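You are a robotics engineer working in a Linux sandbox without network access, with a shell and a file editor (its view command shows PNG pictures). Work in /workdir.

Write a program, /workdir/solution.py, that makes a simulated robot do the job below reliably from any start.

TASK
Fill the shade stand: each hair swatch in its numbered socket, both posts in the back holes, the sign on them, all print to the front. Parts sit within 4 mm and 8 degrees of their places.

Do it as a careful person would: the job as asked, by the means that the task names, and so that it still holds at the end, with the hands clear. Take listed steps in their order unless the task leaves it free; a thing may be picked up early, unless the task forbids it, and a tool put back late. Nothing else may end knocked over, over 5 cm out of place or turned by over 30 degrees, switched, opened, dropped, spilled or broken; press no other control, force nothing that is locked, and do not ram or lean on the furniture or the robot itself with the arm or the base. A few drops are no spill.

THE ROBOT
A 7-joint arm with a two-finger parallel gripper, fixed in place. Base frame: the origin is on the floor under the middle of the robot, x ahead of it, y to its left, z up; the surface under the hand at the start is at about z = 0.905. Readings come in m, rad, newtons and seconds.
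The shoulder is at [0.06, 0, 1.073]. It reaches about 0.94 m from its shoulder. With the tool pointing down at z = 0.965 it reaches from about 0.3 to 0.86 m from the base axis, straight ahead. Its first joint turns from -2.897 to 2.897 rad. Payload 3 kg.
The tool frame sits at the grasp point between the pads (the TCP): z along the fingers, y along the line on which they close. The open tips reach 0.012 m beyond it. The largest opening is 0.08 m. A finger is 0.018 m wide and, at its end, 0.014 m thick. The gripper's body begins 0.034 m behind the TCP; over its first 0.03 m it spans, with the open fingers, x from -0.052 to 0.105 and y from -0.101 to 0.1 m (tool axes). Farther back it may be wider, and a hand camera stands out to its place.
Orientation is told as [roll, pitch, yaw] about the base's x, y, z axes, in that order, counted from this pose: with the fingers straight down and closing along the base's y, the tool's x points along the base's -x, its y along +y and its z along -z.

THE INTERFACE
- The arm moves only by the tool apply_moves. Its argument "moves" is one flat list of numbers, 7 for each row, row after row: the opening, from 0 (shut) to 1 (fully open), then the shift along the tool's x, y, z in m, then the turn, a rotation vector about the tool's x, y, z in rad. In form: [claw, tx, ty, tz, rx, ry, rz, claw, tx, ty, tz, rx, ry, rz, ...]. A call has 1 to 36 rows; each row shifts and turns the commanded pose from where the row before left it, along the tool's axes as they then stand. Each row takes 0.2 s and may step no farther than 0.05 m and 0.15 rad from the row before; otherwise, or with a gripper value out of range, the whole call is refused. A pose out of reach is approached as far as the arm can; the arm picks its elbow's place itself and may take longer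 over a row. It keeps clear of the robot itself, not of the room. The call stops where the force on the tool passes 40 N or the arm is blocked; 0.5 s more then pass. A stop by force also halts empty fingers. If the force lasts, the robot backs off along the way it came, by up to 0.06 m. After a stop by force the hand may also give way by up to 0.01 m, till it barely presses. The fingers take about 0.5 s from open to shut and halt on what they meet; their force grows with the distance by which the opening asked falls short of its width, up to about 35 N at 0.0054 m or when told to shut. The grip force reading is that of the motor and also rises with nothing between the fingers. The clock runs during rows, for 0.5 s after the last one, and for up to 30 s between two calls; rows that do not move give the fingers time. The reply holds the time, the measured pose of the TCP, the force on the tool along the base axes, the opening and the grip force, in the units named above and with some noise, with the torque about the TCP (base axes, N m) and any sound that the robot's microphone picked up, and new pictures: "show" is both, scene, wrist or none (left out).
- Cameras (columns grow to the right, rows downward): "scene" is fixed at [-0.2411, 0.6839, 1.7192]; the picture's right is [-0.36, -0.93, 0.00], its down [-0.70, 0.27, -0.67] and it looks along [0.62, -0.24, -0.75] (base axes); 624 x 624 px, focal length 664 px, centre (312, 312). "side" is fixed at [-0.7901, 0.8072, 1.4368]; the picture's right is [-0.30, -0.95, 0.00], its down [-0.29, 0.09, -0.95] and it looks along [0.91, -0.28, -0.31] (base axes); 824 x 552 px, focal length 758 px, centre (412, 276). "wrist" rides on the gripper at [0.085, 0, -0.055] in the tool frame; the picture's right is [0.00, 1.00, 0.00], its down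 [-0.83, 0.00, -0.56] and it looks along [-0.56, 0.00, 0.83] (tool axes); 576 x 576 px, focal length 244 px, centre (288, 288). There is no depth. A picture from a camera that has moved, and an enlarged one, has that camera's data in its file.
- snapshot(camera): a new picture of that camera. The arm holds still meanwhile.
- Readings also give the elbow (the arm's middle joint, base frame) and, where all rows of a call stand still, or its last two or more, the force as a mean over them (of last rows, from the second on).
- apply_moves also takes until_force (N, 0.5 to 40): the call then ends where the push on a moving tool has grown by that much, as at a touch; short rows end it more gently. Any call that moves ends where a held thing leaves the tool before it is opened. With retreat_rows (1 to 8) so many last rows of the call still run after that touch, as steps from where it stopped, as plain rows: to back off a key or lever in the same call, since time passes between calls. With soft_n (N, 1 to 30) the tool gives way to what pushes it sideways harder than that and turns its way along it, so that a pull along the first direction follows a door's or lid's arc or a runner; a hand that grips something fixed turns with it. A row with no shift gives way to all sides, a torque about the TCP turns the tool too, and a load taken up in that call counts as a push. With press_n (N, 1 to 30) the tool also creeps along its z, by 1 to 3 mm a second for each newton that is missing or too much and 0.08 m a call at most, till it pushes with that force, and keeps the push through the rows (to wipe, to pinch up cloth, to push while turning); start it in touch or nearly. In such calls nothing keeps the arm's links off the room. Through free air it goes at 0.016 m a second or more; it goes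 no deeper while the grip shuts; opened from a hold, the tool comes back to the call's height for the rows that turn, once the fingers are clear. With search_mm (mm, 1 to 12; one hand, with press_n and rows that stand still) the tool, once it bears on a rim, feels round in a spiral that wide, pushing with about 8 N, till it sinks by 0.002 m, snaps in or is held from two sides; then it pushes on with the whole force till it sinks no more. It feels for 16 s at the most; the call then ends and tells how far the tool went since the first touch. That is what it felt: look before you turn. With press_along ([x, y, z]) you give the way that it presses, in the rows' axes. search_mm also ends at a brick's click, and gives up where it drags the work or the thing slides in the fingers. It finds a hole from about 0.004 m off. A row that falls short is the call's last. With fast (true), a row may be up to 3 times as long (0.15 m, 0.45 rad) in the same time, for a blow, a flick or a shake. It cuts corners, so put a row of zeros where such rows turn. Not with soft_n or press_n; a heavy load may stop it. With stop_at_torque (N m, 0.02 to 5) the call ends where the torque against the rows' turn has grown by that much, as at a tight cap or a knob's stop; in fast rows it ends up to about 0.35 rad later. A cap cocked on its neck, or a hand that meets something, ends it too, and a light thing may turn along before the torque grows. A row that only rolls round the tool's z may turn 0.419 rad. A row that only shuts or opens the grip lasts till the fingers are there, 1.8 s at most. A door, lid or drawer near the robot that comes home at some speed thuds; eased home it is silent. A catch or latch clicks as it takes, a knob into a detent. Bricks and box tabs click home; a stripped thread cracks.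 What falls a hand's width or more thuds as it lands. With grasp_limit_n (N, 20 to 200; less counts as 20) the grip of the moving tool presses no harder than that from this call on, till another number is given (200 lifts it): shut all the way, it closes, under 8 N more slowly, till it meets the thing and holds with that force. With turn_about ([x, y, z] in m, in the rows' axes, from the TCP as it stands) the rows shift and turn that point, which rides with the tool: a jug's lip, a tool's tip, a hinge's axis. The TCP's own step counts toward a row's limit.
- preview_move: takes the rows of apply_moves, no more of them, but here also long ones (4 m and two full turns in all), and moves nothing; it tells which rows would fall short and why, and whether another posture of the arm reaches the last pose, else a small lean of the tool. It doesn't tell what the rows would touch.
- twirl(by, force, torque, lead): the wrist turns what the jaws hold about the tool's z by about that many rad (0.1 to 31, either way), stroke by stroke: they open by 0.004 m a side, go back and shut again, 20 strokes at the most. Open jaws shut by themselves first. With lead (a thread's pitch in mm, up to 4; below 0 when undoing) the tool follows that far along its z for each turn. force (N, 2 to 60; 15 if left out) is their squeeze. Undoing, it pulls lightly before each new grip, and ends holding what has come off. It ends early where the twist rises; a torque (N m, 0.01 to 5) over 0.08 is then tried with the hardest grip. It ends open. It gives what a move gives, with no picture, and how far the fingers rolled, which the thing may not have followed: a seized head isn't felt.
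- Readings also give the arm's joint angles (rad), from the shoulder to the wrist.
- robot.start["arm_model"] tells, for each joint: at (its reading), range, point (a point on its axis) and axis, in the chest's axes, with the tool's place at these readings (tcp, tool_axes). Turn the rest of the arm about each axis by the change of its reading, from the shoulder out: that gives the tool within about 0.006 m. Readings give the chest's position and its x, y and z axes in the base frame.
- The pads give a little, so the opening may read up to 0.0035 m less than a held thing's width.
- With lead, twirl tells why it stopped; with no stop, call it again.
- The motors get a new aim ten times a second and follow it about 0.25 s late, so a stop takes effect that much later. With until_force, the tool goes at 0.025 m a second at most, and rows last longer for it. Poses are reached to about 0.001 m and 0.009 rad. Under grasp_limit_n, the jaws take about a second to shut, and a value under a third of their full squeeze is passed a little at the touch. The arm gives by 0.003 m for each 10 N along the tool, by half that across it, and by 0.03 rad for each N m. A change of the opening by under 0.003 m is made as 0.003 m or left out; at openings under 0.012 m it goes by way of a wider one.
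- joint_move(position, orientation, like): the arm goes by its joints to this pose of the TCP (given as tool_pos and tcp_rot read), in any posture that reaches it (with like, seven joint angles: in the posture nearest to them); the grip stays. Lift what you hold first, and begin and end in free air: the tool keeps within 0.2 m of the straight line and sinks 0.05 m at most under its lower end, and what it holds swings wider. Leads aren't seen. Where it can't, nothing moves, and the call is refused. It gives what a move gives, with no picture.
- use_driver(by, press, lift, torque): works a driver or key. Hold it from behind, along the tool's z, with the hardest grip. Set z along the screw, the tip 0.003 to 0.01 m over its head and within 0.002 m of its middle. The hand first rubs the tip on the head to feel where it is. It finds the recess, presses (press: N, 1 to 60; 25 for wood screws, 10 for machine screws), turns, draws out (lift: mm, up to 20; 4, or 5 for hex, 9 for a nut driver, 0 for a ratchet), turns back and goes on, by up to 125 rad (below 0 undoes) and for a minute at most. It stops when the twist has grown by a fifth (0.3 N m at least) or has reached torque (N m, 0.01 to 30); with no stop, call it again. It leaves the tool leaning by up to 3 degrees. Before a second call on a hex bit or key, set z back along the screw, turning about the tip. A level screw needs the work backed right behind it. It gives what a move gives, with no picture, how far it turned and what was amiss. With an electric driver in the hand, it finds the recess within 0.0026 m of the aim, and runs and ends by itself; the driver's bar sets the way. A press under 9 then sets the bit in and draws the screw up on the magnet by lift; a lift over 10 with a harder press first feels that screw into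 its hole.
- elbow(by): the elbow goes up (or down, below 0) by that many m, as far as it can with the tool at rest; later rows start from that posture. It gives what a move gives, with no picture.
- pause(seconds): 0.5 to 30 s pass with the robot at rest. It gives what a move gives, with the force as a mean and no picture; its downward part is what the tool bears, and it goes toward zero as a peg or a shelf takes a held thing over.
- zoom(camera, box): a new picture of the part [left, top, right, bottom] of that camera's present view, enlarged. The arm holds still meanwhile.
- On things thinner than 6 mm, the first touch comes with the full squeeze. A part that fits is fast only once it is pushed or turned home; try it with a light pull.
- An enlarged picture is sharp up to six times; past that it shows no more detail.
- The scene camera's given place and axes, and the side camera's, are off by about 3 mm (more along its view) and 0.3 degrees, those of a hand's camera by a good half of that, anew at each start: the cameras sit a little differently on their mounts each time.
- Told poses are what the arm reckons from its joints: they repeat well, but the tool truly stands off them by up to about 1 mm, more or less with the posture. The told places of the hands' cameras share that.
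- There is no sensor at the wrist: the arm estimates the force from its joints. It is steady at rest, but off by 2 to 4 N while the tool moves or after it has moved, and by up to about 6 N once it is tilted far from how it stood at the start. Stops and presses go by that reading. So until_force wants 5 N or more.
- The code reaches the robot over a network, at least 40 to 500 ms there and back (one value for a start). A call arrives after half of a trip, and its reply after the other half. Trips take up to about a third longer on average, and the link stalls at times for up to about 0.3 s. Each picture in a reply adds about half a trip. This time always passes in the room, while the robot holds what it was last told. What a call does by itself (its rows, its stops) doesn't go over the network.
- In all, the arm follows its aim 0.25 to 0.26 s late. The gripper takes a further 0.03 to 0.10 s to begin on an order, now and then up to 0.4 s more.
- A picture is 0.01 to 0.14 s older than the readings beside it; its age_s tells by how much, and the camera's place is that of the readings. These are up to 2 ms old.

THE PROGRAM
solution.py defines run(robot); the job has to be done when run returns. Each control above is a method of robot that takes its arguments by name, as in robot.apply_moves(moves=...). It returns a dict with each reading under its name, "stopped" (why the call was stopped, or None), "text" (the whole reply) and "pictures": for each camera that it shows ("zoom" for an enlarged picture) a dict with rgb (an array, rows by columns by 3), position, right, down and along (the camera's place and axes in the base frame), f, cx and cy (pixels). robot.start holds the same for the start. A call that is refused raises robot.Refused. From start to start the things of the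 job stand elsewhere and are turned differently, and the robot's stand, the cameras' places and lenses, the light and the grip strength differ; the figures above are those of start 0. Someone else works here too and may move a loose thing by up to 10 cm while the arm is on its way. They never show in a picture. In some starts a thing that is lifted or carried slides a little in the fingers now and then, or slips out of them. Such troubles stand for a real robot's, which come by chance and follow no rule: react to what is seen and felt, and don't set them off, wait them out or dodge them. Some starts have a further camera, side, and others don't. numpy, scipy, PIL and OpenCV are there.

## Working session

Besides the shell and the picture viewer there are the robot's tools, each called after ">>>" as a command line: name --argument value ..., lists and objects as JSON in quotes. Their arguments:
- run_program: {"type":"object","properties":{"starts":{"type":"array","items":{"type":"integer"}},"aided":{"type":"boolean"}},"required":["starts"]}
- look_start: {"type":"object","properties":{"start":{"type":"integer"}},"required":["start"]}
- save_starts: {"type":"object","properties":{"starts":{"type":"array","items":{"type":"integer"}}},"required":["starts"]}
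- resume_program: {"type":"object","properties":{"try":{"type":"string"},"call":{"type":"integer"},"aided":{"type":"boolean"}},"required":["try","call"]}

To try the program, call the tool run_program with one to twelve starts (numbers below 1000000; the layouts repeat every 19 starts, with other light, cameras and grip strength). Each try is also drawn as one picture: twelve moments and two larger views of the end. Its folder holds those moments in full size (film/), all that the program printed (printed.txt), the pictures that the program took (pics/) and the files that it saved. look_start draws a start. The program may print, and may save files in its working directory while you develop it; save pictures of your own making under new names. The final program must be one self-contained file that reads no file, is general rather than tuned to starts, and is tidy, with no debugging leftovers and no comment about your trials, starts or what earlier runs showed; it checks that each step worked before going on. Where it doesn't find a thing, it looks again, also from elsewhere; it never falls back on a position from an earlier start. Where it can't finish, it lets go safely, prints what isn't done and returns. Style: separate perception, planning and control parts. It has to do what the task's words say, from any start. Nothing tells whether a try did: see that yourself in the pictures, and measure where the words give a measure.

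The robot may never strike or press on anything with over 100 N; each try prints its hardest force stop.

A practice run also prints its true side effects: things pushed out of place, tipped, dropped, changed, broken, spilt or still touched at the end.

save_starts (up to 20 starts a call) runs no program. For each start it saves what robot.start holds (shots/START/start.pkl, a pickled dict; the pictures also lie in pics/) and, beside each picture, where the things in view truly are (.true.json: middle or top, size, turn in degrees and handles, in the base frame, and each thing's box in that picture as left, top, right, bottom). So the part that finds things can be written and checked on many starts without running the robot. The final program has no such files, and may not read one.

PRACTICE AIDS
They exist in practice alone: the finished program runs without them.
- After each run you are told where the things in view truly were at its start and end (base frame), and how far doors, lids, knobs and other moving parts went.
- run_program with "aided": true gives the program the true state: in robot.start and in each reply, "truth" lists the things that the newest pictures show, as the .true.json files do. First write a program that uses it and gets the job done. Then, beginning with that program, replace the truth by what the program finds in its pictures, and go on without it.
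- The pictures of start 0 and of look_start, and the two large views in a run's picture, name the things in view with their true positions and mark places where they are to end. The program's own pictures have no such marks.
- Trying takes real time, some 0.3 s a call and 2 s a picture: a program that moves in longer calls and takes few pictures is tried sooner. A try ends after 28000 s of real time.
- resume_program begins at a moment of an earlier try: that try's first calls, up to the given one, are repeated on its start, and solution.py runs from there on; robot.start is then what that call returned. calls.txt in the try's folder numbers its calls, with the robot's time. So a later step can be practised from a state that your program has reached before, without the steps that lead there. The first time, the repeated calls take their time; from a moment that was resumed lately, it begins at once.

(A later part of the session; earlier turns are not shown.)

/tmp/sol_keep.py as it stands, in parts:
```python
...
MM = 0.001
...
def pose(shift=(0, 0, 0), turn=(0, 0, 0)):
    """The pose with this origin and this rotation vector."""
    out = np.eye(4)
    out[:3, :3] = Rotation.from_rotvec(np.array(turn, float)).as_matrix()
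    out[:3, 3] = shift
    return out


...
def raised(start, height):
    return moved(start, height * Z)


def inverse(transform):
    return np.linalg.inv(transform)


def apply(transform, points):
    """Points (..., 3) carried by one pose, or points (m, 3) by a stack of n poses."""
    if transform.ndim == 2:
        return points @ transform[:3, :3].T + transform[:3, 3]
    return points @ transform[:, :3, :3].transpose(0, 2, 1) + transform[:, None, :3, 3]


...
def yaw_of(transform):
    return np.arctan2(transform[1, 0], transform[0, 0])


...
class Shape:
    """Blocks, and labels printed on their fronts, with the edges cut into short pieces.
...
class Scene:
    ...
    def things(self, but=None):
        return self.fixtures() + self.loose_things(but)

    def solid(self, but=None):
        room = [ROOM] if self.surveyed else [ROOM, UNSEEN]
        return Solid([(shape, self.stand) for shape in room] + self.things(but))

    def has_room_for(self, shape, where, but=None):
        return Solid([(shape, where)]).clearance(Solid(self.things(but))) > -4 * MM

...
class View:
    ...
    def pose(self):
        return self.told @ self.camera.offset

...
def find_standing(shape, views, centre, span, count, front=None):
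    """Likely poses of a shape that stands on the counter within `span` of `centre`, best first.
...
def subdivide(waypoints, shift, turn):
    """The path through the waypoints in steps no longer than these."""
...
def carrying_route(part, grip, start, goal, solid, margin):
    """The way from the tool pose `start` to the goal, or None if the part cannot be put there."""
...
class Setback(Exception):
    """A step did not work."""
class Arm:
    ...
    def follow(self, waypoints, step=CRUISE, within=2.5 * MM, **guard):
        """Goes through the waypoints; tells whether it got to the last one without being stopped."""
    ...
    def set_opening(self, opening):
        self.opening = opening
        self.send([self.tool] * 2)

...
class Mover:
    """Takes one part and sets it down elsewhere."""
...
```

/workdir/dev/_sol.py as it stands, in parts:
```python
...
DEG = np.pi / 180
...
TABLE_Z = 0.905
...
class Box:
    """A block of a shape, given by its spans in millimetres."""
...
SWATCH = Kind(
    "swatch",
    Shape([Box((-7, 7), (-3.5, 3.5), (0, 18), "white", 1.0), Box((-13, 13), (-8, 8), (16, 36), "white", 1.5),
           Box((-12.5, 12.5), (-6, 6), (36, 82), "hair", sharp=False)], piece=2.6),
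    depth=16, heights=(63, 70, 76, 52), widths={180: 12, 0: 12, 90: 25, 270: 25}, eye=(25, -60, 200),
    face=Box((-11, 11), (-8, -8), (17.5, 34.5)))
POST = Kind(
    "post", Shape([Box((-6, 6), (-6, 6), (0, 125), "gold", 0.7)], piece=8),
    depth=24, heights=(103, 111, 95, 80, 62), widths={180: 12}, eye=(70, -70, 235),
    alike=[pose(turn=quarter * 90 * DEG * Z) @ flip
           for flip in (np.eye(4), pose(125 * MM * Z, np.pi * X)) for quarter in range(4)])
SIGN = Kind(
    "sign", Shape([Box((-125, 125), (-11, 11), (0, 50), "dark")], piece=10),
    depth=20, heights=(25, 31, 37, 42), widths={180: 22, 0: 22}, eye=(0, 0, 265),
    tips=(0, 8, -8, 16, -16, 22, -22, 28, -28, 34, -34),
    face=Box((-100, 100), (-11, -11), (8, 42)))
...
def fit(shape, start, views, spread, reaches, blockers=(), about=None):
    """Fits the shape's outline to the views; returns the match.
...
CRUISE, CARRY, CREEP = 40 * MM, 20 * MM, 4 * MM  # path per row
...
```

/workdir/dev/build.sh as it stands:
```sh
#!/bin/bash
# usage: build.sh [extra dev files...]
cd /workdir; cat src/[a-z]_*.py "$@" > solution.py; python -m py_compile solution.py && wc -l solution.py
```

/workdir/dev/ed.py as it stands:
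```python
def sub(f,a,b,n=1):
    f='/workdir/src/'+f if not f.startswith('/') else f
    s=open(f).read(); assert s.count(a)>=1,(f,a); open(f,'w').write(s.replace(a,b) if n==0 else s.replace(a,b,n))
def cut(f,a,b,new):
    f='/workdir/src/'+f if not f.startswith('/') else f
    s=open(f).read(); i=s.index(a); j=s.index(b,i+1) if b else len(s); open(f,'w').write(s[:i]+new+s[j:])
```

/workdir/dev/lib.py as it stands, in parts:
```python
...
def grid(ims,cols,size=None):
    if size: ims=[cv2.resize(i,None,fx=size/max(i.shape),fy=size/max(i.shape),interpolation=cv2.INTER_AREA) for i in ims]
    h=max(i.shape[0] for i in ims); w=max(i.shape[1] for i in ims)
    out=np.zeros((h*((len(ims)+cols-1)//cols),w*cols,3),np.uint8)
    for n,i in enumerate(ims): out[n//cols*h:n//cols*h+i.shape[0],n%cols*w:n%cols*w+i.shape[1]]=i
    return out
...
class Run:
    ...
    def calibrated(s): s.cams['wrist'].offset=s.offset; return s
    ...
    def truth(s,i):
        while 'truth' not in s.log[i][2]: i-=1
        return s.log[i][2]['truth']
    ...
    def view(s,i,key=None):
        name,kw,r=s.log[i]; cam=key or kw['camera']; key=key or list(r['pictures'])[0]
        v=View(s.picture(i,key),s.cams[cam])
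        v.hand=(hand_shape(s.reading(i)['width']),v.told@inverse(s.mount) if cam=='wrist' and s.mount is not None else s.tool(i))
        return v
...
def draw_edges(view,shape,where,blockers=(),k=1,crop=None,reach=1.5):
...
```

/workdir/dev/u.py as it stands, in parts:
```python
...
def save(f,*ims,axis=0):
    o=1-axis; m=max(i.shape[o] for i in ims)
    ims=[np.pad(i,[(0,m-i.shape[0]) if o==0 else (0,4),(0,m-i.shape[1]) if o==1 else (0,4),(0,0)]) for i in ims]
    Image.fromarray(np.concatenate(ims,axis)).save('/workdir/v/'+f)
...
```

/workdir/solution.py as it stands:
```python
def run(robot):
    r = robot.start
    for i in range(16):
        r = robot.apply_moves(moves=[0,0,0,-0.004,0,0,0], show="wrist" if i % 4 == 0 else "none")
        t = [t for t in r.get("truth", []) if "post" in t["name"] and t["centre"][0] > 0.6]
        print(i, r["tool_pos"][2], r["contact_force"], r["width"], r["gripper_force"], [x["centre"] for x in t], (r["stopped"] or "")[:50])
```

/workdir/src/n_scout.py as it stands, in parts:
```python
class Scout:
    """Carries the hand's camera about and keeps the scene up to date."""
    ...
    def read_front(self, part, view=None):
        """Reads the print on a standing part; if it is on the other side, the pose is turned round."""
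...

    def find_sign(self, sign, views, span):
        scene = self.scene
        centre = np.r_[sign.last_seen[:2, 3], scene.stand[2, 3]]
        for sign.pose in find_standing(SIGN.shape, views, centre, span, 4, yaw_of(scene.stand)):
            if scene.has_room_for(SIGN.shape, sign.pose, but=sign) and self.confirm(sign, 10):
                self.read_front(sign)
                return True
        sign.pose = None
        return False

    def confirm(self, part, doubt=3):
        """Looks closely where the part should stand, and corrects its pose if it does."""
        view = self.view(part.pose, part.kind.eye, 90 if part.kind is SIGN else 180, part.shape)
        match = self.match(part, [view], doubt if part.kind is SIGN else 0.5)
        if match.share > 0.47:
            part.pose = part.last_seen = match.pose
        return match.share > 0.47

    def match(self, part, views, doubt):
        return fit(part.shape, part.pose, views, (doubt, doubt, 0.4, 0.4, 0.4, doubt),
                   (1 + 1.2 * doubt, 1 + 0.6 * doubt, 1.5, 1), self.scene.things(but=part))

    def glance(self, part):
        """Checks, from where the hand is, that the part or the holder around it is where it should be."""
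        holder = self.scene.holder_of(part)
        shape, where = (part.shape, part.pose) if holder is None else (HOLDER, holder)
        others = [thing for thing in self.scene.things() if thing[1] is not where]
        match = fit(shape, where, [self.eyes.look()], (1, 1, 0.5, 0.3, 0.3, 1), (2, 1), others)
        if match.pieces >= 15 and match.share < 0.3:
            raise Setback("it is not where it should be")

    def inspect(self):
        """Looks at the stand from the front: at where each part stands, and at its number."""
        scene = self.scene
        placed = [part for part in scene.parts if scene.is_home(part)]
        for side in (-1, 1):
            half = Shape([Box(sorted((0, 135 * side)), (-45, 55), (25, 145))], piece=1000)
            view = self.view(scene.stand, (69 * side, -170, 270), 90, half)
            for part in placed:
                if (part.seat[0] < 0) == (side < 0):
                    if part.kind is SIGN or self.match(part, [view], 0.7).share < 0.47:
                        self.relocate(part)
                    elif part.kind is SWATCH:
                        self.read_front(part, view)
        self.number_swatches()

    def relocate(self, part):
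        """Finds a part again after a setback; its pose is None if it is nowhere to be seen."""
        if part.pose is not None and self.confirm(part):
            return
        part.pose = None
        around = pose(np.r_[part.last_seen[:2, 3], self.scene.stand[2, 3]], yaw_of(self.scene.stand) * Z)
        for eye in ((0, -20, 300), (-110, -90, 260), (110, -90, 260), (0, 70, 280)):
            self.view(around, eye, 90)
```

>>> resume_program --try "012_start18" --call 343 --aided true

```text
start 18: the program ran to its end; ended at 521 s after 16 calls; force stops 0; side effects: sign post is still touched; picture: runs/013_start18/film.png
truly, at the start (base frame, m): black hair swatch middle [0.638, 0.081, 0.952], turned -37.0 degrees; brown hair swatch middle [0.178, 0.524, 0.952], turned -54.0 degrees; red hair swatch middle [0.656, 0.179, 0.952], turned -37.0 degrees; orange hair swatch middle [0.225, 0.613, 0.952], turned -54.0 degrees; gold hair swatch middle [0.127, 0.596, 0.952], turned -54.0 degrees; cream hair swatch middle [0.602, 0.107, 0.952], turned -37.0 degrees; grey hair swatch middle [0.251, 0.577, 0.952], turned -54.0 degrees; pink hair swatch middle [0.673, 0.055, 0.952], turned -37.0 degrees; purple hair swatch middle [0.204, 0.489, 0.952], turned -54.0 degrees; blue hair swatch middle [0.567, 0.134, 0.952], turned -37.0 degrees; teal hair swatch middle [0.691, 0.153, 0.952], turned -37.0 degrees; green hair swatch middle [0.152, 0.56, 0.952], turned -54.0 degrees; gold sign post middle [0.199, 0.649, 0.972], turned -54.0 degrees; gold sign post middle [0.727, 0.127, 0.972], turned -37.0 degrees; black shade sign middle [0.397, 0.255, 0.93], turned -39.0 degrees; black shade stand middle [0.445, 0.374, 0.935], turned -45.0 degrees
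truly, at the end (base frame, m): black hair swatch middle [0.339, 0.431, 0.96], turned -45.0 degrees; brown hair swatch middle [0.371, 0.399, 0.96], turned -45.0 degrees; red hair swatch middle [0.404, 0.366, 0.96], turned -45.0 degrees; orange hair swatch middle [0.436, 0.334, 0.96], turned -45.0 degrees; gold hair swatch middle [0.469, 0.301, 0.96], turned -45.0 degrees; cream hair swatch middle [0.501, 0.269, 0.96], turned -45.0 degrees; grey hair swatch middle [0.372, 0.465, 0.99], turned -45.0 degrees; pink hair swatch middle [0.673, 0.055, 0.952], turned -37.0 degrees; purple hair swatch middle [0.437, 0.4, 0.99], turned -45.0 degrees; blue hair swatch middle [0.469, 0.367, 0.99], turned -45.0 degrees; teal hair swatch middle [0.502, 0.335, 0.99], turned -45.0 degrees; green hair swatch middle [0.535, 0.302, 0.99], turned -45.0 degrees; gold sign post middle [0.277, 0.542, 0.972], turned -54.0 degrees; gold sign post middle [0.726, 0.127, 1.012], turned -38.0 degrees; black shade sign middle [0.397, 0.255, 0.93], turned -39.0 degrees; wooden swatch holder middle [0.647, 0.13, 0.916], turned -37.0 degrees
0 1.0165 [1.5, 0.6, -1.8] 0.0121 24.2 [[0.726, 0.127, 0.976]] 
1 1.0215 [1.1, 0.4, -1.6] 0.0121 24.2 [[0.726, 0.127, 0.981]] 
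2 1.0254 [1.0, 1.1, -2.1] 0.0121 23.9 [[0.726, 0.127, 0.984]] 
3 1.0298 [1.3, 0.3, -2.3] 0.0121 23.8 [[0.726, 0.127, 0.989]] 
4 1.0335 [1.0, 1.0, -2.8] 0.0121 24.4 [[0.726, 0.127, 0.993]] 
5 1.0377 [0.2, 0.6, -0.4] 0.0114 24.0 [[0.727, 0.127, 0.973]] 
6 1.0409 [1.0, 0.6, -2.6] 0.0112 24.0 [[0.726, 0.127, 0.976]] 
7 1.045 [1.7, 1.2, -2.1] 0.0112 24.2 [[0.726, 0.127, 0.98]] 
8 1.0488 [1.5, 1.3, -1.9] 0.0112 24.2 [[0.727, 0.127, 0.984]] 
9 1.0529 [0.0, 1.4, -1.6] 0.0112 24.3 [[0.727, 0.127, 0.988]] 
10 1.0571 [-0.1, 0.7, -2.1] 0.0112 24.2 [[0.727, 0.127, 0.992]] 
11 1.0609 [-1.0, 0.6, -2.2] 0.0112 24.0 [[0.727, 0.127, 0.995]] 
12 1.0656 [-0.4, -0.1, -2.0] 0.0112 24.1 [[0.726, 0.127, 1.0]] 
13 1.0696 [-0.4, 0.0, -2.1] 0.0112 24.1 [[0.727, 0.127, 1.004]] 
14 1.0732 [-0.3, -0.1, -2.1] 0.0112 23.7 [[0.727, 0.127, 1.008]] 
15 1.0774 [-0.4, -0.1, -2.5] 0.0112 24.4 [[0.726, 0.127, 1.012]]
```

```bash
cd /workdir; cp /tmp/sol_keep.py solution.py; cd dev; cat > k37.py <<'E'
from lib import *
for d in sorted(glob.glob('/workdir/runs/01[12]*')):
    R=Run(d); st=R.stand; print(d[-10:])
    for i,(name,kw,r) in enumerate(R.log):
        for n in r['notes']:
            if n[0]=='fit' and n[2][3]=='sign' and 'inspect' not in R.log[i-1][2]['who']:
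                t=[t for t in R.truth(i-1) if t['name']=='black shade sign']
                if not t: continue
                t=t[0]; W=n[2][1]; e=apply(inverse(W),np.array(t['centre']))/MM-(0,0,25); e0=apply(inverse(n[2][0]),np.array(t['centre']))/MM-(0,0,25)
                print('   ',i-1,[w for w in R.log[i-1][2]['who'] if w in('confirm','glance','aim','find_sign')],'before',e0.round(1),'after',e.round(1),round(n[2][2],2),round(n[2][4],2),n[2][5])
E
python k37.py | head -70
```

```text
011_start0
    50 ['find_sign', 'confirm'] before [-10.4   0.2   0. ] after [-0.3 -0.4  0.3] 0.63 0.57 52
11_start12
    51 ['find_sign', 'confirm'] before [-0.6  2.   0.2] after [-0.8  0.5  0.2] 0.67 0.61 54
    577 ['confirm'] before [-0.8  0.5  0.2] after [-0.7  0.8  0.4] 0.69 0.63 54
    580 ['glance'] before [-0.7  0.8  0.4] after [-0.4  0.8  0.5] 1.0 1.0 45
    587 ['aim'] before [-1.2 -0.5 -0.6] after [-1.3 -0.7  0.6] 1.0 1.0 17
    602 ['glance'] before [-0.9 -0.3  0.2] after [-0.7  0.4  0.4] 1.0 1.0 36
    611 ['confirm'] before [-0.9  4.1  0.6] after [-0.9  0.4  0.4] 1.0 1.0 35
    614 ['glance'] before [-0.9  0.4  0.4] after [-0.3  0.3  0.4] 1.0 1.0 37
    622 ['aim'] before [-0.4  0.3  0.8] after [-0.4  0.3  0.8] 0.93 0.91 15
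    637 ['glance'] before [-0.9  1.1  0.2] after [-0.5  0.7  0.5] 1.0 1.0 37
11_start14
    49 ['find_sign', 'confirm'] before [ 0.6  1.2 -0.1] after [ 0.8 -0.   0.3] 0.65 0.59 54
    518 ['confirm'] before [ 0.8 -0.   0.3] after [ 0.7 -0.1  0.4] 0.65 0.59 54
    521 ['glance'] before [ 0.7 -0.1  0.4] after [0.8 1.1 0.7] 1.0 1.0 47
    529 ['aim'] before [0.8 0.3 0.7] after [0.9 1.1 1.1] 1.0 1.0 24
    543 ['glance'] before [ 0.2  1.3 -0.1] after [0.7 0.9 0.1] 1.0 1.0 37
011_start3
    49 ['find_sign', 'confirm'] before [4.6 0.4 0.1] after [ 0.7 -0.6  0.3] 0.67 0.61 54
012_start1
    50 ['find_sign', 'confirm'] before [-4.2  1.6  0.1] after [ 0.3 -0.1  0.3] 0.67 0.61 54
    445 ['confirm'] before [ 0.3 -0.1  0.3] after [-0.3 -0.1  0.5] 0.67 0.61 54
    448 ['glance'] before [-0.3 -0.1  0.5] after [-0.3  0.7  0.7] 1.0 1.0 44
    456 ['aim'] before [-0.6 -0.   0.9] after [-0.5  0.4  1.1] 1.0 1.0 22
    464 ['glance'] before [-1.3  0.6  0.1] after [-0.8 -0.   0.3] 1.0 1.0 37
12_start15
    49 ['find_sign', 'confirm'] before [-2.1  0.3 -0.1] after [0.8 0.4 0. ] 0.67 0.61 54
12_start16
    49 ['find_sign', 'confirm'] before [-3.7  3.2  0.1] after [-0.6  0.1  0.1] 0.74 0.7 54
    431 ['confirm'] before [-0.6  0.1  0.1] after [-0.6  0.2  0.2] 0.76 0.72 54
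    434 ['glance'] before [-0.6  0.2  0.2] after [-0.4  0.9  0.5] 0.98 0.97 54
    440 ['aim'] before [-0.2  0.1  0.3] after [-0.2  0.3  0.5] 1.0 1.0 14
    451 ['glance'] before [-0.2  0.2  0.1] after [-0.2  0.2  0.6] 1.0 1.0 29
12_start17
    50 ['find_sign', 'confirm'] before [-2.7  1.7  0.2] after [ 0.4 -0.8  0.3] 0.67 0.61 54
12_start18
    51 ['find_sign', 'confirm'] before [-0.   1.3 -0. ] after [ 0.8 -0.5 -0. ] 0.65 0.59 54
012_start2
    49 ['find_sign', 'confirm'] before [ 0.2 -1.8 -0. ] after [-0.8 -0.9 -0.1] 0.69 0.63 54
    446 ['confirm'] before [-0.8 -0.9 -0.1] after [-0.8 -0.5  0.1] 0.7 0.65 54
    449 ['glance'] before [-0.8 -0.5  0.1] after [-0.7  0.2  0.1] 0.8 0.69 51
    455 ['aim'] before [-0.9 -0.1 -0.4] after [-0.9 -0.1 -0.5] 0.87 0.81 30
    465 ['glance'] before [-0.8  0.2 -0. ] after [-0.4 -0.2  0.2] 1.0 1.0 38
012_start5
    50 ['find_sign', 'confirm'] before [-13.4   1.7   0. ] after [-25.   -0.1   0. ] 0.54 0.16 52
    433 ['confirm'] before [-25.   -0.1   0. ] after [-27.1  -0.1  -0. ] 0.54 0.16 54
    436 ['glance'] before [-27.1  -0.1  -0. ] after [-27.1   0.3   0.2] 0.8 0.24 44
    443 ['aim'] before [-27.2  -0.   -0.1] after [-27.2   0.1   0.3] 1.0 1.0 22
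    454 ['aim'] before [-26.8  -0.2  -0.1] after [-26.7  -0.2   0.7] 1.0 1.0 22
    466 ['aim'] before [-26.7  -0.5   0.8] after [-26.6  -0.4   1. ] 1.0 1.0 22
012_start6
    50 ['find_sign', 'confirm'] before [-5.3  1.4  0.1] after [-0.2  0.4  0.1] 0.69 0.63 54
    453 ['confirm'] before [-0.2  0.4  0.1] after [-0.3  0.4  0.2] 0.65 0.59 54
    456 ['glance'] before [-0.3  0.4  0.2] after [0.1 1.  0.4] 0.93 0.91 57
    463 ['aim'] before [0.3 0.6 0.8] after [0.3 0.1 1.4] 1.0 1.0 19
    471 ['glance'] before [-0.3 -0.3  0.1] after [ 0.3 -0.3  0.3] 1.0 1.0 37
012_start8
    48 ['find_sign', 'confirm'] before [0.2 2.9 0.1] after [ 0.7 -0.1  0.3] 0.69 0.63 54
    438 ['confirm'] before [ 0.7 -0.1  0.3] after [ 0.8 -0.   0.6] 0.67 0.61 54
    441 ['glance'] before [ 0.8 -0.   0.6] after [ 1.2 -0.2  0.8] 0.59 0.4 54
    447 ['aim'] before [ 0.  -0.   0.9] after [ 0.  -0.1  0.6] 0.87 0.85 15
    458 ['glance'] before [-0.  -0.2  0.1] after [ 0.5 -0.2  0.5] 1.0 1.0 36
```

```bash
cd /workdir/dev; python - <<'E'
from lib import *
ims=[]
for run,ids in (('012_start5',(50,433,436)),('012_start8',(48,441)),('012_start1',(50,))):
    R=Run(run).calibrated()
    for i in ids:
        W=[n for n in R.log[i+1][2]['notes'] if n[0]=='fit'][-1][2][1]
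        ims.append(draw_edges(R.view(i),SIGN.shape,W))
save('a.png',grid(ims,3,560))
E
```

```text
(no output)
```

View /workdir/v/a.png

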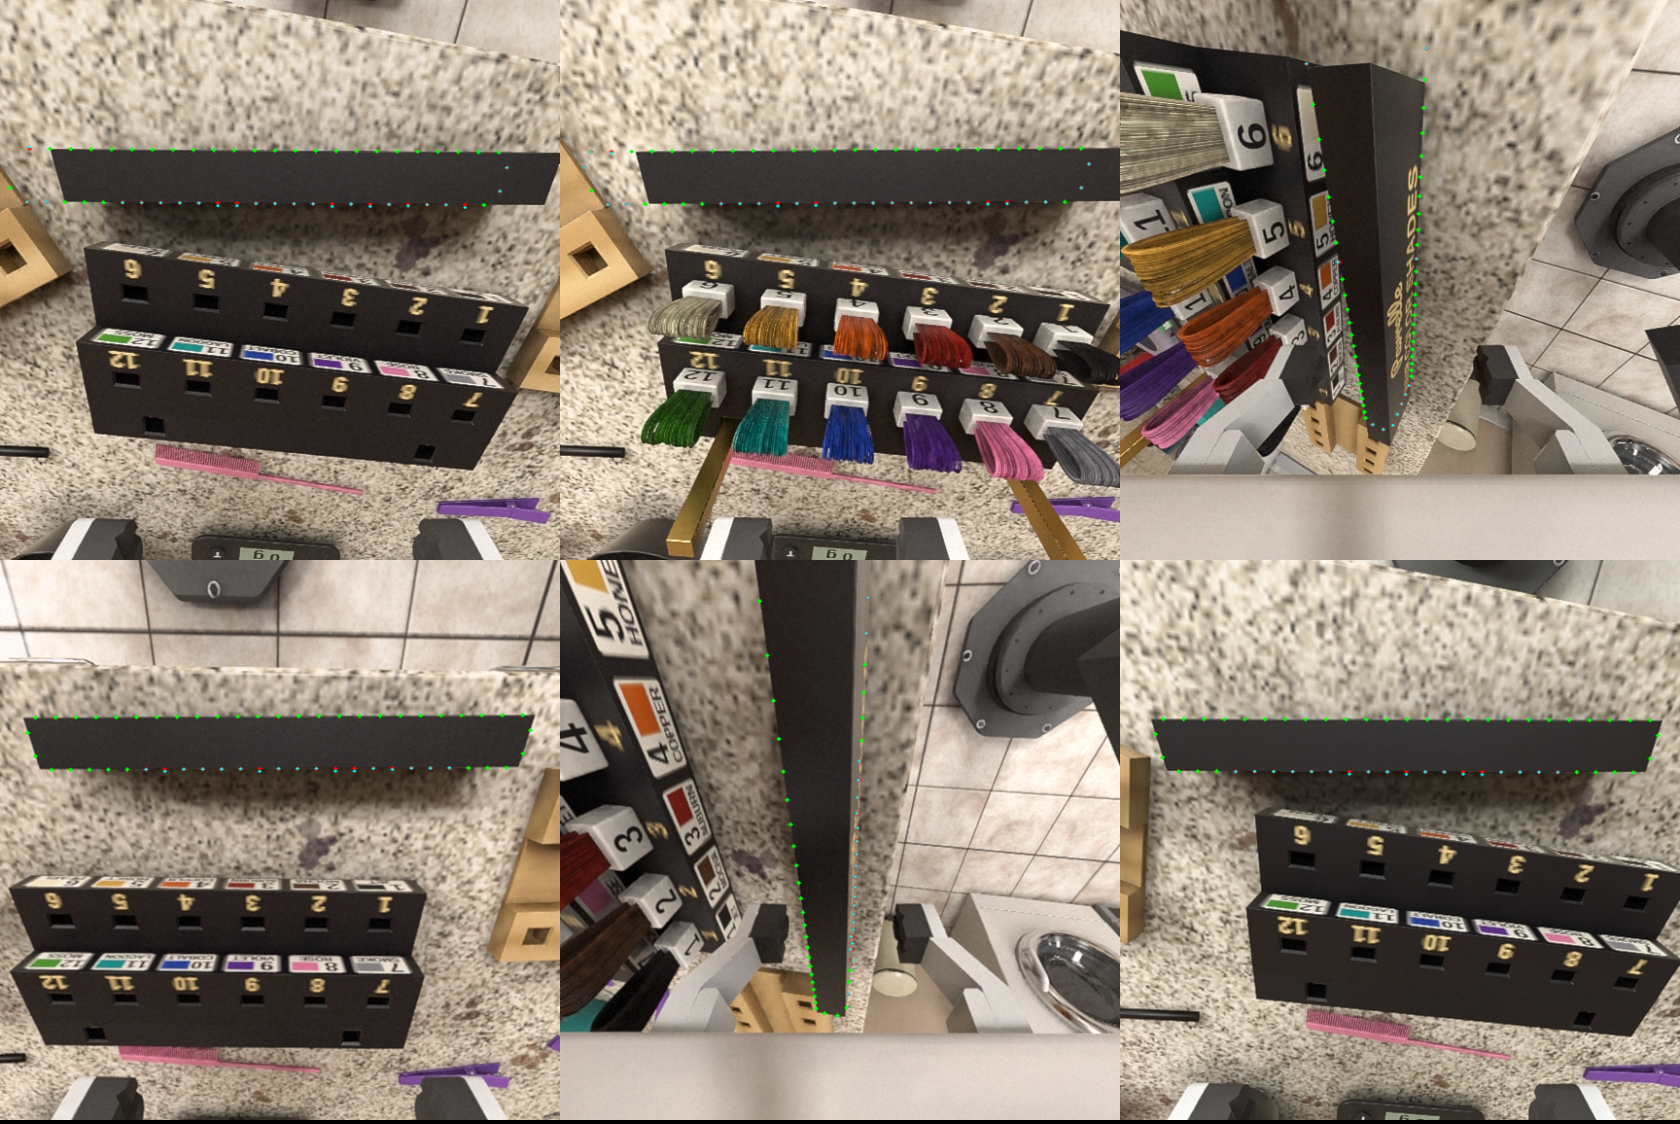

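```bash
cd /workdir/dev; python - <<'E'
from ed import *
cut('n_scout.py','    def find_sign(','    def glance','''    def find_sign(self, sign, views, span):
        scene = self.scene
        centre = np.r_[sign.last_seen[:2, 3], scene.stand[2, 3]]
        for guess in find_standing(SIGN.shape, views, centre, span, 4, yaw_of(scene.stand)):
            if scene.has_room_for(SIGN.shape, guess, but=sign):
                view = self.view(guess, SIGN.eye, 90, SIGN.shape, 45)
                sign.pose = max((self.match(sign, guess @ pose(shift * MM * X), [view], 6) for shift in range(-30, 31, 10)),
                                key=lambda match: match.share + match.weakest).pose
                if self.confirm(sign):
                    self.read_front(sign)
                    return True
        sign.pose = None
        return False

    def confirm(self, part):
        """Looks closely where the part should stand, and corrects its pose if it does."""
        view = self.view(part.pose, part.kind.eye, 90 if part.kind is SIGN else 180, part.shape)
        match = self.match(part, part.pose, [view], 2.5 if part.kind is SIGN else 0.5)
        there = match.share > 0.47 and match.weakest > 0.33
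        if there:
            part.pose = part.last_seen = match.pose
        return there

    def match(self, part, where, views, doubt):
        return fit(part.shape, where, views, (doubt, doubt, 0.4, 0.4, 0.4, doubt),
                   (1 + 1.2 * doubt, 1 + 0.6 * doubt, 1.5, 1), self.scene.things(but=part))

''')
sub('n_scout.py','self.match(part, [view], 0.7)','self.match(part, part.pose, [view], 0.7)')
cut('n_scout.py','    def relocate',None,'''    def look_around(self, spot, span, out, height, count):
        """Views of all within `span` of the spot, from a ring of eyes that far out and up (mm)."""
        where = pose(spot, yaw_of(self.scene.stand) * Z)
        region, views = Shape([Box((-span, span), (-span, span), (-10, 10))], piece=1000), []
        for heading in 90 + np.arange(count) * 360 / count:
            eye = (-out * np.cos(heading * DEG), -out * np.sin(heading * DEG), height)
            with contextlib.suppress(Setback):
                views.append(self.view(where, eye, heading, region, 0))
        return views

    def relocate(self, part):
        """Finds a part again after a setback; its pose is None if it is nowhere to be seen."""
        if part.pose is not None and self.confirm(part):
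            return
        part.pose = None
        self.look_around(np.r_[part.last_seen[:2, 3], TABLE_Z + 20 * MM], 130, 110, 300, 5)


''')
E
cat > drop.py <<'E'


# ---- forced drops ----
_rng = np.random.default_rng(); _DROP = {}
_put = Mover.put
def _new_put(self, part, grip, goal):
    n = _DROP.setdefault(('n', id(part)), 0); _DROP['n', id(part)] += 1
    if _want(part, n):
        way = carrying_route(part, grip, self.arm.tool, goal, self.scene.solid(), 0.5 * MM)
        path = subdivide([self.arm.tool] + way[:-1] + [raised(way[-1], goal.depth + 10 * MM)], 15 * MM, 0.1)
        k = int(_rng.integers(2, len(path)))
        if _rng.random() < 0.25: k = min(k, int(_rng.integers(2, 5)))
        if k > 30: self.arm.follow(path[1:k - 20], CARRY); path = [self.arm.tool] + path[k - 20:]; k = 21
        rows = np.array(self.arm.rows(path[:k + 1])).reshape(-1, 7); rows[-1, 0] = (grip.width + 5 * MM) / 0.08
        rows = np.r_[rows, [[rows[-1, 0], 0, 0, 0, 0, 0, 0]] * 3]
        self.arm.reading = self.arm.robot.apply_moves(moves=rows.ravel().tolist())
        _NOTES.append(('dropped', part.name, (self.arm.tool @ grip.held).copy()))
        part.last_seen = self.arm.tool @ grip.held
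        print('DROP', part.name, (apply(inverse(self.scene.stand), part.last_seen[:3, 3]) / MM).round())
        self.arm.robot.pause(seconds=1.0)
        self.arm.follow([raised(self.arm.tool, 25 * MM)]); self.arm.set_opening(0)
        raise Setback("it slipped out of the fingers")
    return _put(self, part, grip, goal)
Mover.put = _new_put
E
cat > collect.py <<'E'
def _want(part, n):
    return n == 0 and _rng.random() < (0.5 if part.kind is POST else 0.33)
_colours = 'black brown red orange gold cream grey pink purple blue teal green'.split()
_reloc = Scout.relocate
def _new_reloc(self, part):
    if part.pose is not None: return _reloc(self, part)
    a = len(_REC.log); _reloc(self, part); b = len(_REC.log)
    name = _colours[int(part.name.split()[1]) - 1] + ' hair swatch' if part.kind is SWATCH else 'gold sign post' if part.kind is POST else 'black shade sign'
    ts = [t for l in _REC.log[a:] for t in l[2].get('truth', []) if t['name'] == name]
    known = [apply(p.pose, p.shape.centre) for p in self.scene.parts if p.pose is not None]
    ts = [t for t in ts if min(np.linalg.norm(k - t['centre']) for k in known) > 0.006]
    t = min(ts, key=lambda t: np.linalg.norm(np.array(t['centre'][:2]) - part.last_seen[:2, 3])) if ts else None
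    if t and t['centre'][2] > 0.9:
        self.look_around(np.array(t['centre']) + _rng.normal(size=3) * 0.003, 50 if part.kind is SWATCH else 70, 75, 190, 4)
    print('   lies', t and ((apply(inverse(self.scene.stand), np.array(t['centre'])) / MM).round(), t['tilt']))
    _NOTES.append(('case', part.name, dict(a=a, b=b, c=len(_REC.log), truth=t, last=part.last_seen, holders=list(self.scene.holders),
        parts=[(p.name, p.kind.name, p.pose, p.seat) for p in self.scene.parts])))
Scout.relocate = _new_reloc
E
cd ..; dev/build.sh dev/hook.py dev/drop.py dev/collect.py; cd dev; python - <<'E'
from lib import *
for d in sorted(glob.glob('/workdir/runs/01[12]*')):
    R=Run(d); w=collections.defaultdict(list)
    for i,(name,kw,r) in enumerate(R.log):
        for n in r['notes']:
            if n[0]=='fit' and n[1] in('match','refit') and 'confirm' in R.log[i-1][2]['who']: w[n[2][3]].append(n[2][4])
    print(d[-8:],{k:round(min(v),2) for k,v in w.items()})
E
```

```text
1573 solution.py
1_start0 {'sign': np.float64(0.57), 'swatch': np.float64(0.72), 'post': np.float64(0.88)}
_start12 {'sign': np.float64(0.61), 'swatch': np.float64(0.81), 'post': np.float64(0.95)}
_start14 {'sign': np.float64(0.59), 'swatch': np.float64(0.71), 'post': np.float64(1.0)}
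1_start3 {'sign': np.float64(0.61), 'swatch': np.float64(0.72), 'post': np.float64(0.55)}
2_start1 {'sign': np.float64(0.61), 'swatch': np.float64(0.71), 'post': np.float64(1.0)}
_start15 {'sign': np.float64(0.61), 'swatch': np.float64(0.81), 'post': np.float64(1.0)}
_start16 {'sign': np.float64(0.7), 'swatch': np.float64(0.71), 'post': np.float64(1.0)}
_start17 {'sign': np.float64(0.61), 'swatch': np.float64(0.71), 'post': np.float64(1.0)}
_start18 {'sign': np.float64(0.59), 'swatch': np.float64(0.71), 'post': np.float64(1.0)}
2_start2 {'sign': np.float64(0.63), 'swatch': np.float64(0.72), 'post': np.float64(1.0)}
2_start5 {'sign': np.float64(0.16), 'swatch': np.float64(0.71), 'post': np.float64(1.0)}
2_start6 {'sign': np.float64(0.59), 'swatch': np.float64(0.72), 'post': np.float64(0.68)}
2_start8 {'sign': np.float64(0.61), 'swatch': np.float64(0.71), 'post': np.float64(0.95)}
```

```bash
cd /workdir && ls -la . src dev runs | head -120 && wc -l src/*.py && cat dev/build.sh dev/hook.py dev/drop.py dev/collect.py
```

```text
.:
total 6464
drwxr-xr-x 10 agent agent    4096 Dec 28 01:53 .
drwxr-xr-x 22 root  root     4096 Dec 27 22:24 ..
drwxr-xr-x  2 agent agent    4096 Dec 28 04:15 __pycache__
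drwxr-xr-x  3 agent agent    4096 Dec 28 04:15 dev
-rw-r--r--  1 agent agent 6499133 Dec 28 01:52 glyphs.pkl
drwxr-xr-x  2 agent agent    4096 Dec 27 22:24 pics
drwxr-xr-x 47 agent agent    4096 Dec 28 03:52 runs
drwxr-xr-x 21 agent agent    4096 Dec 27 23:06 shots
-rw-r--r--  1 agent agent   73966 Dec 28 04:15 solution.py
drwxr-xr-x  2 agent agent    4096 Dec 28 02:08 src
drwxr-xr-x  3 agent agent    4096 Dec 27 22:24 start0
drwxr-xr-x  2 agent agent    4096 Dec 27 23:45 v

dev:
total 340
drwxr-xr-x  3 agent agent  4096 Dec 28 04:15 .
drwxr-xr-x 10 agent agent  4096 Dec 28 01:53 ..
-rw-r--r--  1 agent agent 69234 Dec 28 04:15 _sol.py
-rw-r--r--  1 agent agent  1860 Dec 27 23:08 base.py
-rwxr-xr-x  1 agent agent   157 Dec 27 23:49 build.sh
-rw-r--r--  1 agent agent   517 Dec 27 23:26 cal0.py
-rw-r--r--  1 agent agent  1169 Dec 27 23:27 cal1.py
-rw-r--r--  1 agent agent  1829 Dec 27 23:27 cal2.py
-rw-r--r--  1 agent agent   440 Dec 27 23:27 cal5.pkl
-rw-r--r--  1 agent agent  1478 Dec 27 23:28 col.py
-rw-r--r--  1 agent agent  1407 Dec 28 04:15 collect.py
-rw-r--r--  1 agent agent  1382 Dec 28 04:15 drop.py
-rw-r--r--  1 agent agent   372 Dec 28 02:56 ed.py
-rw-r--r--  1 agent agent   795 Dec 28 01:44 ev.py
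-rw-r--r--  1 agent agent   847 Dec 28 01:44 ev2.py
-rw-r--r--  1 agent agent  3251 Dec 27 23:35 exp1.py
-rw-r--r--  1 agent agent  1512 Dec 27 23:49 exp2.py
-rw-r--r--  1 agent agent   614 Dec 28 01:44 gaps.py
-rw-r--r--  1 agent agent   874 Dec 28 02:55 gl.py
-rw-r--r--  1 agent agent  1214 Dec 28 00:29 held.py
-rw-r--r--  1 agent agent  1943 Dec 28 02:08 hook.py
-rw-r--r--  1 agent agent   990 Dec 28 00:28 ins.py
-rw-r--r--  1 agent agent   596 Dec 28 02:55 insx.py
-rw-r--r--  1 agent agent   472 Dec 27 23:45 k1.py
-rw-r--r--  1 agent agent  1413 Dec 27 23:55 k10.py
-rw-r--r--  1 agent agent   250 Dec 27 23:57 k11.py
-rw-r--r--  1 agent agent   601 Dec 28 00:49 k12.py
-rw-r--r--  1 agent agent   602 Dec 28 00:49 k13.py
-rw-r--r--  1 agent agent  1123 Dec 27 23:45 k2.py
-rw-r--r--  1 agent agent   599 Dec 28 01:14 k20.py
-rw-r--r--  1 agent agent   576 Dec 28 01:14 k21.py
-rw-r--r--  1 agent agent   714 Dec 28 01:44 k22.py
-rw-r--r--  1 agent agent   548 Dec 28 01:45 k23.py
-rw-r--r--  1 agent agent  1596 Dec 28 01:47 k24.py
-rw-r--r--  1 agent agent  2842 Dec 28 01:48 k25.py
-rw-r--r--  1 agent agent  1144 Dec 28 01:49 k26.py
-rw-r--r--  1 agent agent   879 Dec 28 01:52 k27.py
-rw-r--r--  1 agent agent  1393 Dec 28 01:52 k28.py
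-rw-r--r--  1 agent agent  1261 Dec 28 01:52 k29.py
-rw-r--r--  1 agent agent   730 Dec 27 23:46 k3.py
-rw-r--r--  1 agent agent   386 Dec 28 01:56 k30.py
-rw-r--r--  1 agent agent   336 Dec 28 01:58 k31.py
-rw-r--r--  1 agent agent  1681 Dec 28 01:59 k32.py
-rw-r--r--  1 agent agent   936 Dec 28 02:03 k33.py
-rw-r--r--  1 agent agent   535 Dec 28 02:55 k34.py
-rw-r--r--  1 agent agent   296 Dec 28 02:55 k35.py
-rw-r--r--  1 agent agent   784 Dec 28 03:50 k36.py
-rw-r--r--  1 agent agent   732 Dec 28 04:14 k37.py
-rw-r--r--  1 agent agent   528 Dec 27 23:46 k4.py
-rw-r--r--  1 agent agent   815 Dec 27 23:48 k5.py
-rw-r--r--  1 agent agent   211 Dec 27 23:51 k6.py
-rw-r--r--  1 agent agent   377 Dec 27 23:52 k7.py
-rw-r--r--  1 agent agent   482 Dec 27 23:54 k8.py
-rw-r--r--  1 agent agent   367 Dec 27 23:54 k9.py
-rw-r--r--  1 agent agent  5431 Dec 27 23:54 lib.py
-rw-r--r--  1 agent agent   838 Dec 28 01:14 low.py
-rw-r--r--  1 agent agent   670 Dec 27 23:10 m1.py
-rw-r--r--  1 agent agent   292 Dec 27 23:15 m2.py
-rw-r--r--  1 agent agent  1133 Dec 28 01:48 mkheld.py
-rw-r--r--  1 agent agent   637 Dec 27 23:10 mont.py
-rw-r--r--  1 agent agent   594 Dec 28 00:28 shots.py
-rw-r--r--  1 agent agent  1554 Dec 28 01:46 slides.py
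-rw-r--r--  1 agent agent   784 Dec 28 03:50 slip.py
drwxr-xr-x  2 agent agent  4096 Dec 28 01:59 src_v1
-rw-r--r--  1 agent agent   524 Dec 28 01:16 sup.py
-rw-r--r--  1 agent agent   694 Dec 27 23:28 t_coarse.py
-rw-r--r--  1 agent agent  1255 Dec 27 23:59 tl.py
-rw-r--r--  1 agent agent  1516 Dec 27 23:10 u.py

runs:
total 188
drwxr-xr-x 47 agent agent 4096 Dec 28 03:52 .
drwxr-xr-x 10 agent agent 4096 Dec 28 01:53 ..
drwxr-xr-x  3 agent agent 4096 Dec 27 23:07 002_start6
drwxr-xr-x  4 agent agent 4096 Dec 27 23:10 003_start3
drwxr-xr-x  4 agent agent 4096 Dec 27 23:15 004_start3
drwxr-xr-x  4 agent agent 4096 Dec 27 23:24 005_start1
drwxr-xr-x  4 agent agent 4096 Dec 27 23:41 006_start1
drwxr-xr-x  4 agent agent 4096 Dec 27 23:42 006_start6
drwxr-xr-x  4 agent agent 4096 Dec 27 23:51 007_start0
drwxr-xr-x  4 agent agent 4096 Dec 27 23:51 007_start14
drwxr-xr-x  4 agent agent 4096 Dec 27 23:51 007_start2
drwxr-xr-x  4 agent agent 4096 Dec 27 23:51 007_start5
drwxr-xr-x  4 agent agent 4096 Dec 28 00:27 008_start6
drwxr-xr-x  4 agent agent 4096 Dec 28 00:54 009_start0
drwxr-xr-x  4 agent agent 4096 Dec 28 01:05 009_start1
drwxr-xr-x  4 agent agent 4096 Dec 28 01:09 009_start14
drwxr-xr-x  4 agent agent 4096 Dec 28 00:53 009_start2
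drwxr-xr-x  4 agent agent 4096 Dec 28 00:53 009_start3
drwxr-xr-x  4 agent agent 4096 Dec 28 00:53 009_start4
drwxr-xr-x  4 agent agent 4096 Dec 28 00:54 009_start5
drwxr-xr-x  4 agent agent 4096 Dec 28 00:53 009_start6
drwxr-xr-x  4 agent agent 4096 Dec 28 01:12 009_start7
drwxr-xr-x  4 agent agent 4096 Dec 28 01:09 009_start8
drwxr-xr-x  4 agent agent 4096 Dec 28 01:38 010_start0
drwxr-xr-x  4 agent agent 4096 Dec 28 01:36 010_start10
drwxr-xr-x  4 agent agent 4096 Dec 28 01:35 010_start11
drwxr-xr-x  4 agent agent 4096 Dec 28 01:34 010_start12
drwxr-xr-x  4 agent agent 4096 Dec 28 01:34 010_start13
drwxr-xr-x  4 agent agent 4096 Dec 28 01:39 010_start2
drwxr-xr-x  4 agent agent 4096 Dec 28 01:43 010_start3
drwxr-xr-x  4 agent agent 4096 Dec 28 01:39 010_start4
drwxr-xr-x  4 agent agent 4096 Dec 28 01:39 010_start5
  198 src/a_geometry.py
  120 src/b_shapes.py
  220 src/c_perception.py
  145 src/d_search.py
   48 src/e_print.py
  264 src/h_plan.py
  105 src/m_arm.py
  205 src/n_scout.py
  125 src/o_mover.py
   62 src/p_job.py
 1492 total
#!/bin/bash
# usage: build.sh [extra dev files...]
cd /workdir; cat src/[a-z]_*.py "$@" > solution.py; python -m py_compile solution.py && wc -l solution.py


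# ---- development recorder ----
import pickle as _pk, time as _tm, sys as _sys
class _Rec:
    def __init__(s, robot):
        s._r = robot; s.start = robot.start; s.Refused = robot.Refused; s.log = []; s._add('start', {}, robot.start)
    def _add(s, name, kw, r):
        d = {k: v for k, v in r.items() if k != 'pictures'}
        d['pictures'] = {c: {k: v for k, v in p.items() if k != 'rgb'} for c, p in r.get('pictures', {}).items()}
        f = _sys._getframe(2); who = []
        while f and f.f_code.co_name not in ('run', '<module>'):
            who.append(f.f_code.co_name); f = f.f_back
        d['who'] = who[::-1]; d['notes'] = list(_NOTES); _NOTES.clear()
        s.log.append((name, kw, d))
        if 'truth' in r: _TRUTH[:] = r['truth']
    def __getattr__(s, name):
        f = getattr(s._r, name)
        def g(**kw):
            if _BEFORE: kw = _BEFORE[0](s, name, kw) or kw
            r = f(**kw); s._add(name, kw, r); return r
        return g
_TRUTH = []; _NOTES = []; _BEFORE = []
def _wrap(name, show):
    old = globals()[name]
    def new(*a, **k):
        out = old(*a, **k); _NOTES.append((name, _sys._getframe(1).f_code.co_name, show(a, k, out))); return out
    globals()[name] = new
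_wrap('fit', lambda a, k, o: (a[1].copy(), o[0].copy(), o[1], {id(SWATCH.shape):'swatch',id(POST.shape):'post',id(SIGN.shape):'sign',id(HOLDER):'holder',id(STAND):'stand'}.get(id(a[0])), o[2], o[3]))
_wrap('calibrate', lambda a, k, o: (a[0].offset.copy(), o[0].copy(), o[1], o[2]))
_wrap('match_numbers', lambda a, k, o: [(int(i), int(j), round(float(l), 2)) for i, j, l in o])
_run = run
def run(robot):
    rec = _Rec(robot); globals()['_REC'] = rec; t0 = _tm.process_time()
    try:
        _run(rec)
    finally:
        rec.log.append(('end', {}, dict(notes=list(_NOTES), who=[], pictures={})))
        _pk.dump(rec.log, open('log.pkl', 'wb')); print('cpu', round(_tm.process_time() - t0, 1), 'calls', len(rec.log))


# ---- forced drops ----
_rng = np.random.default_rng(); _DROP = {}
_put = Mover.put
def _new_put(self, part, grip, goal):
    n = _DROP.setdefault(('n', id(part)), 0); _DROP['n', id(part)] += 1
    if _want(part, n):
        way = carrying_route(part, grip, self.arm.tool, goal, self.scene.solid(), 0.5 * MM)
        path = subdivide([self.arm.tool] + way[:-1] + [raised(way[-1], goal.depth + 10 * MM)], 15 * MM, 0.1)
        k = int(_rng.integers(2, len(path)))
        if _rng.random() < 0.25: k = min(k, int(_rng.integers(2, 5)))
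        if k > 30: self.arm.follow(path[1:k - 20], CARRY); path = [self.arm.tool] + path[k - 20:]; k = 21
        rows = np.array(self.arm.rows(path[:k + 1])).reshape(-1, 7); rows[-1, 0] = (grip.width + 5 * MM) / 0.08
        rows = np.r_[rows, [[rows[-1, 0], 0, 0, 0, 0, 0, 0]] * 3]
        self.arm.reading = self.arm.robot.apply_moves(moves=rows.ravel().tolist())
        _NOTES.append(('dropped', part.name, (self.arm.tool @ grip.held).copy()))
        part.last_seen = self.arm.tool @ grip.held
        print('DROP', part.name, (apply(inverse(self.scene.stand), part.last_seen[:3, 3]) / MM).round())
        self.arm.robot.pause(seconds=1.0)
        self.arm.follow([raised(self.arm.tool, 25 * MM)]); self.arm.set_opening(0)
        raise Setback("it slipped out of the fingers")
    return _put(self, part, grip, goal)
Mover.put = _new_put
def _want(part, n):
    return n == 0 and _rng.random() < (0.5 if part.kind is POST else 0.33)
_colours = 'black brown red orange gold cream grey pink purple blue teal green'.split()
_reloc = Scout.relocate
def _new_reloc(self, part):
    if part.pose is not None: return _reloc(self, part)
    a = len(_REC.log); _reloc(self, part); b = len(_REC.log)
    name = _colours[int(part.name.split()[1]) - 1] + ' hair swatch' if part.kind is SWATCH else 'gold sign post' if part.kind is POST else 'black shade sign'
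    ts = [t for l in _REC.log[a:] for t in l[2].get('truth', []) if t['name'] == name]
    known = [apply(p.pose, p.shape.centre) for p in self.scene.parts if p.pose is not None]
    ts = [t for t in ts if min(np.linalg.norm(k - t['centre']) for k in known) > 0.006]
    t = min(ts, key=lambda t: np.linalg.norm(np.array(t['centre'][:2]) - part.last_seen[:2, 3])) if ts else None
    if t and t['centre'][2] > 0.9:
        self.look_around(np.array(t['centre']) + _rng.normal(size=3) * 0.003, 50 if part.kind is SWATCH else 70, 75, 190, 4)
    print('   lies', t and ((apply(inverse(self.scene.stand), np.array(t['centre'])) / MM).round(), t['tilt']))
    _NOTES.append(('case', part.name, dict(a=a, b=b, c=len(_REC.log), truth=t, last=part.last_seen, holders=list(self.scene.holders),
        parts=[(p.name, p.kind.name, p.pose, p.seat) for p in self.scene.parts])))
Scout.relocate = _new_reloc
```

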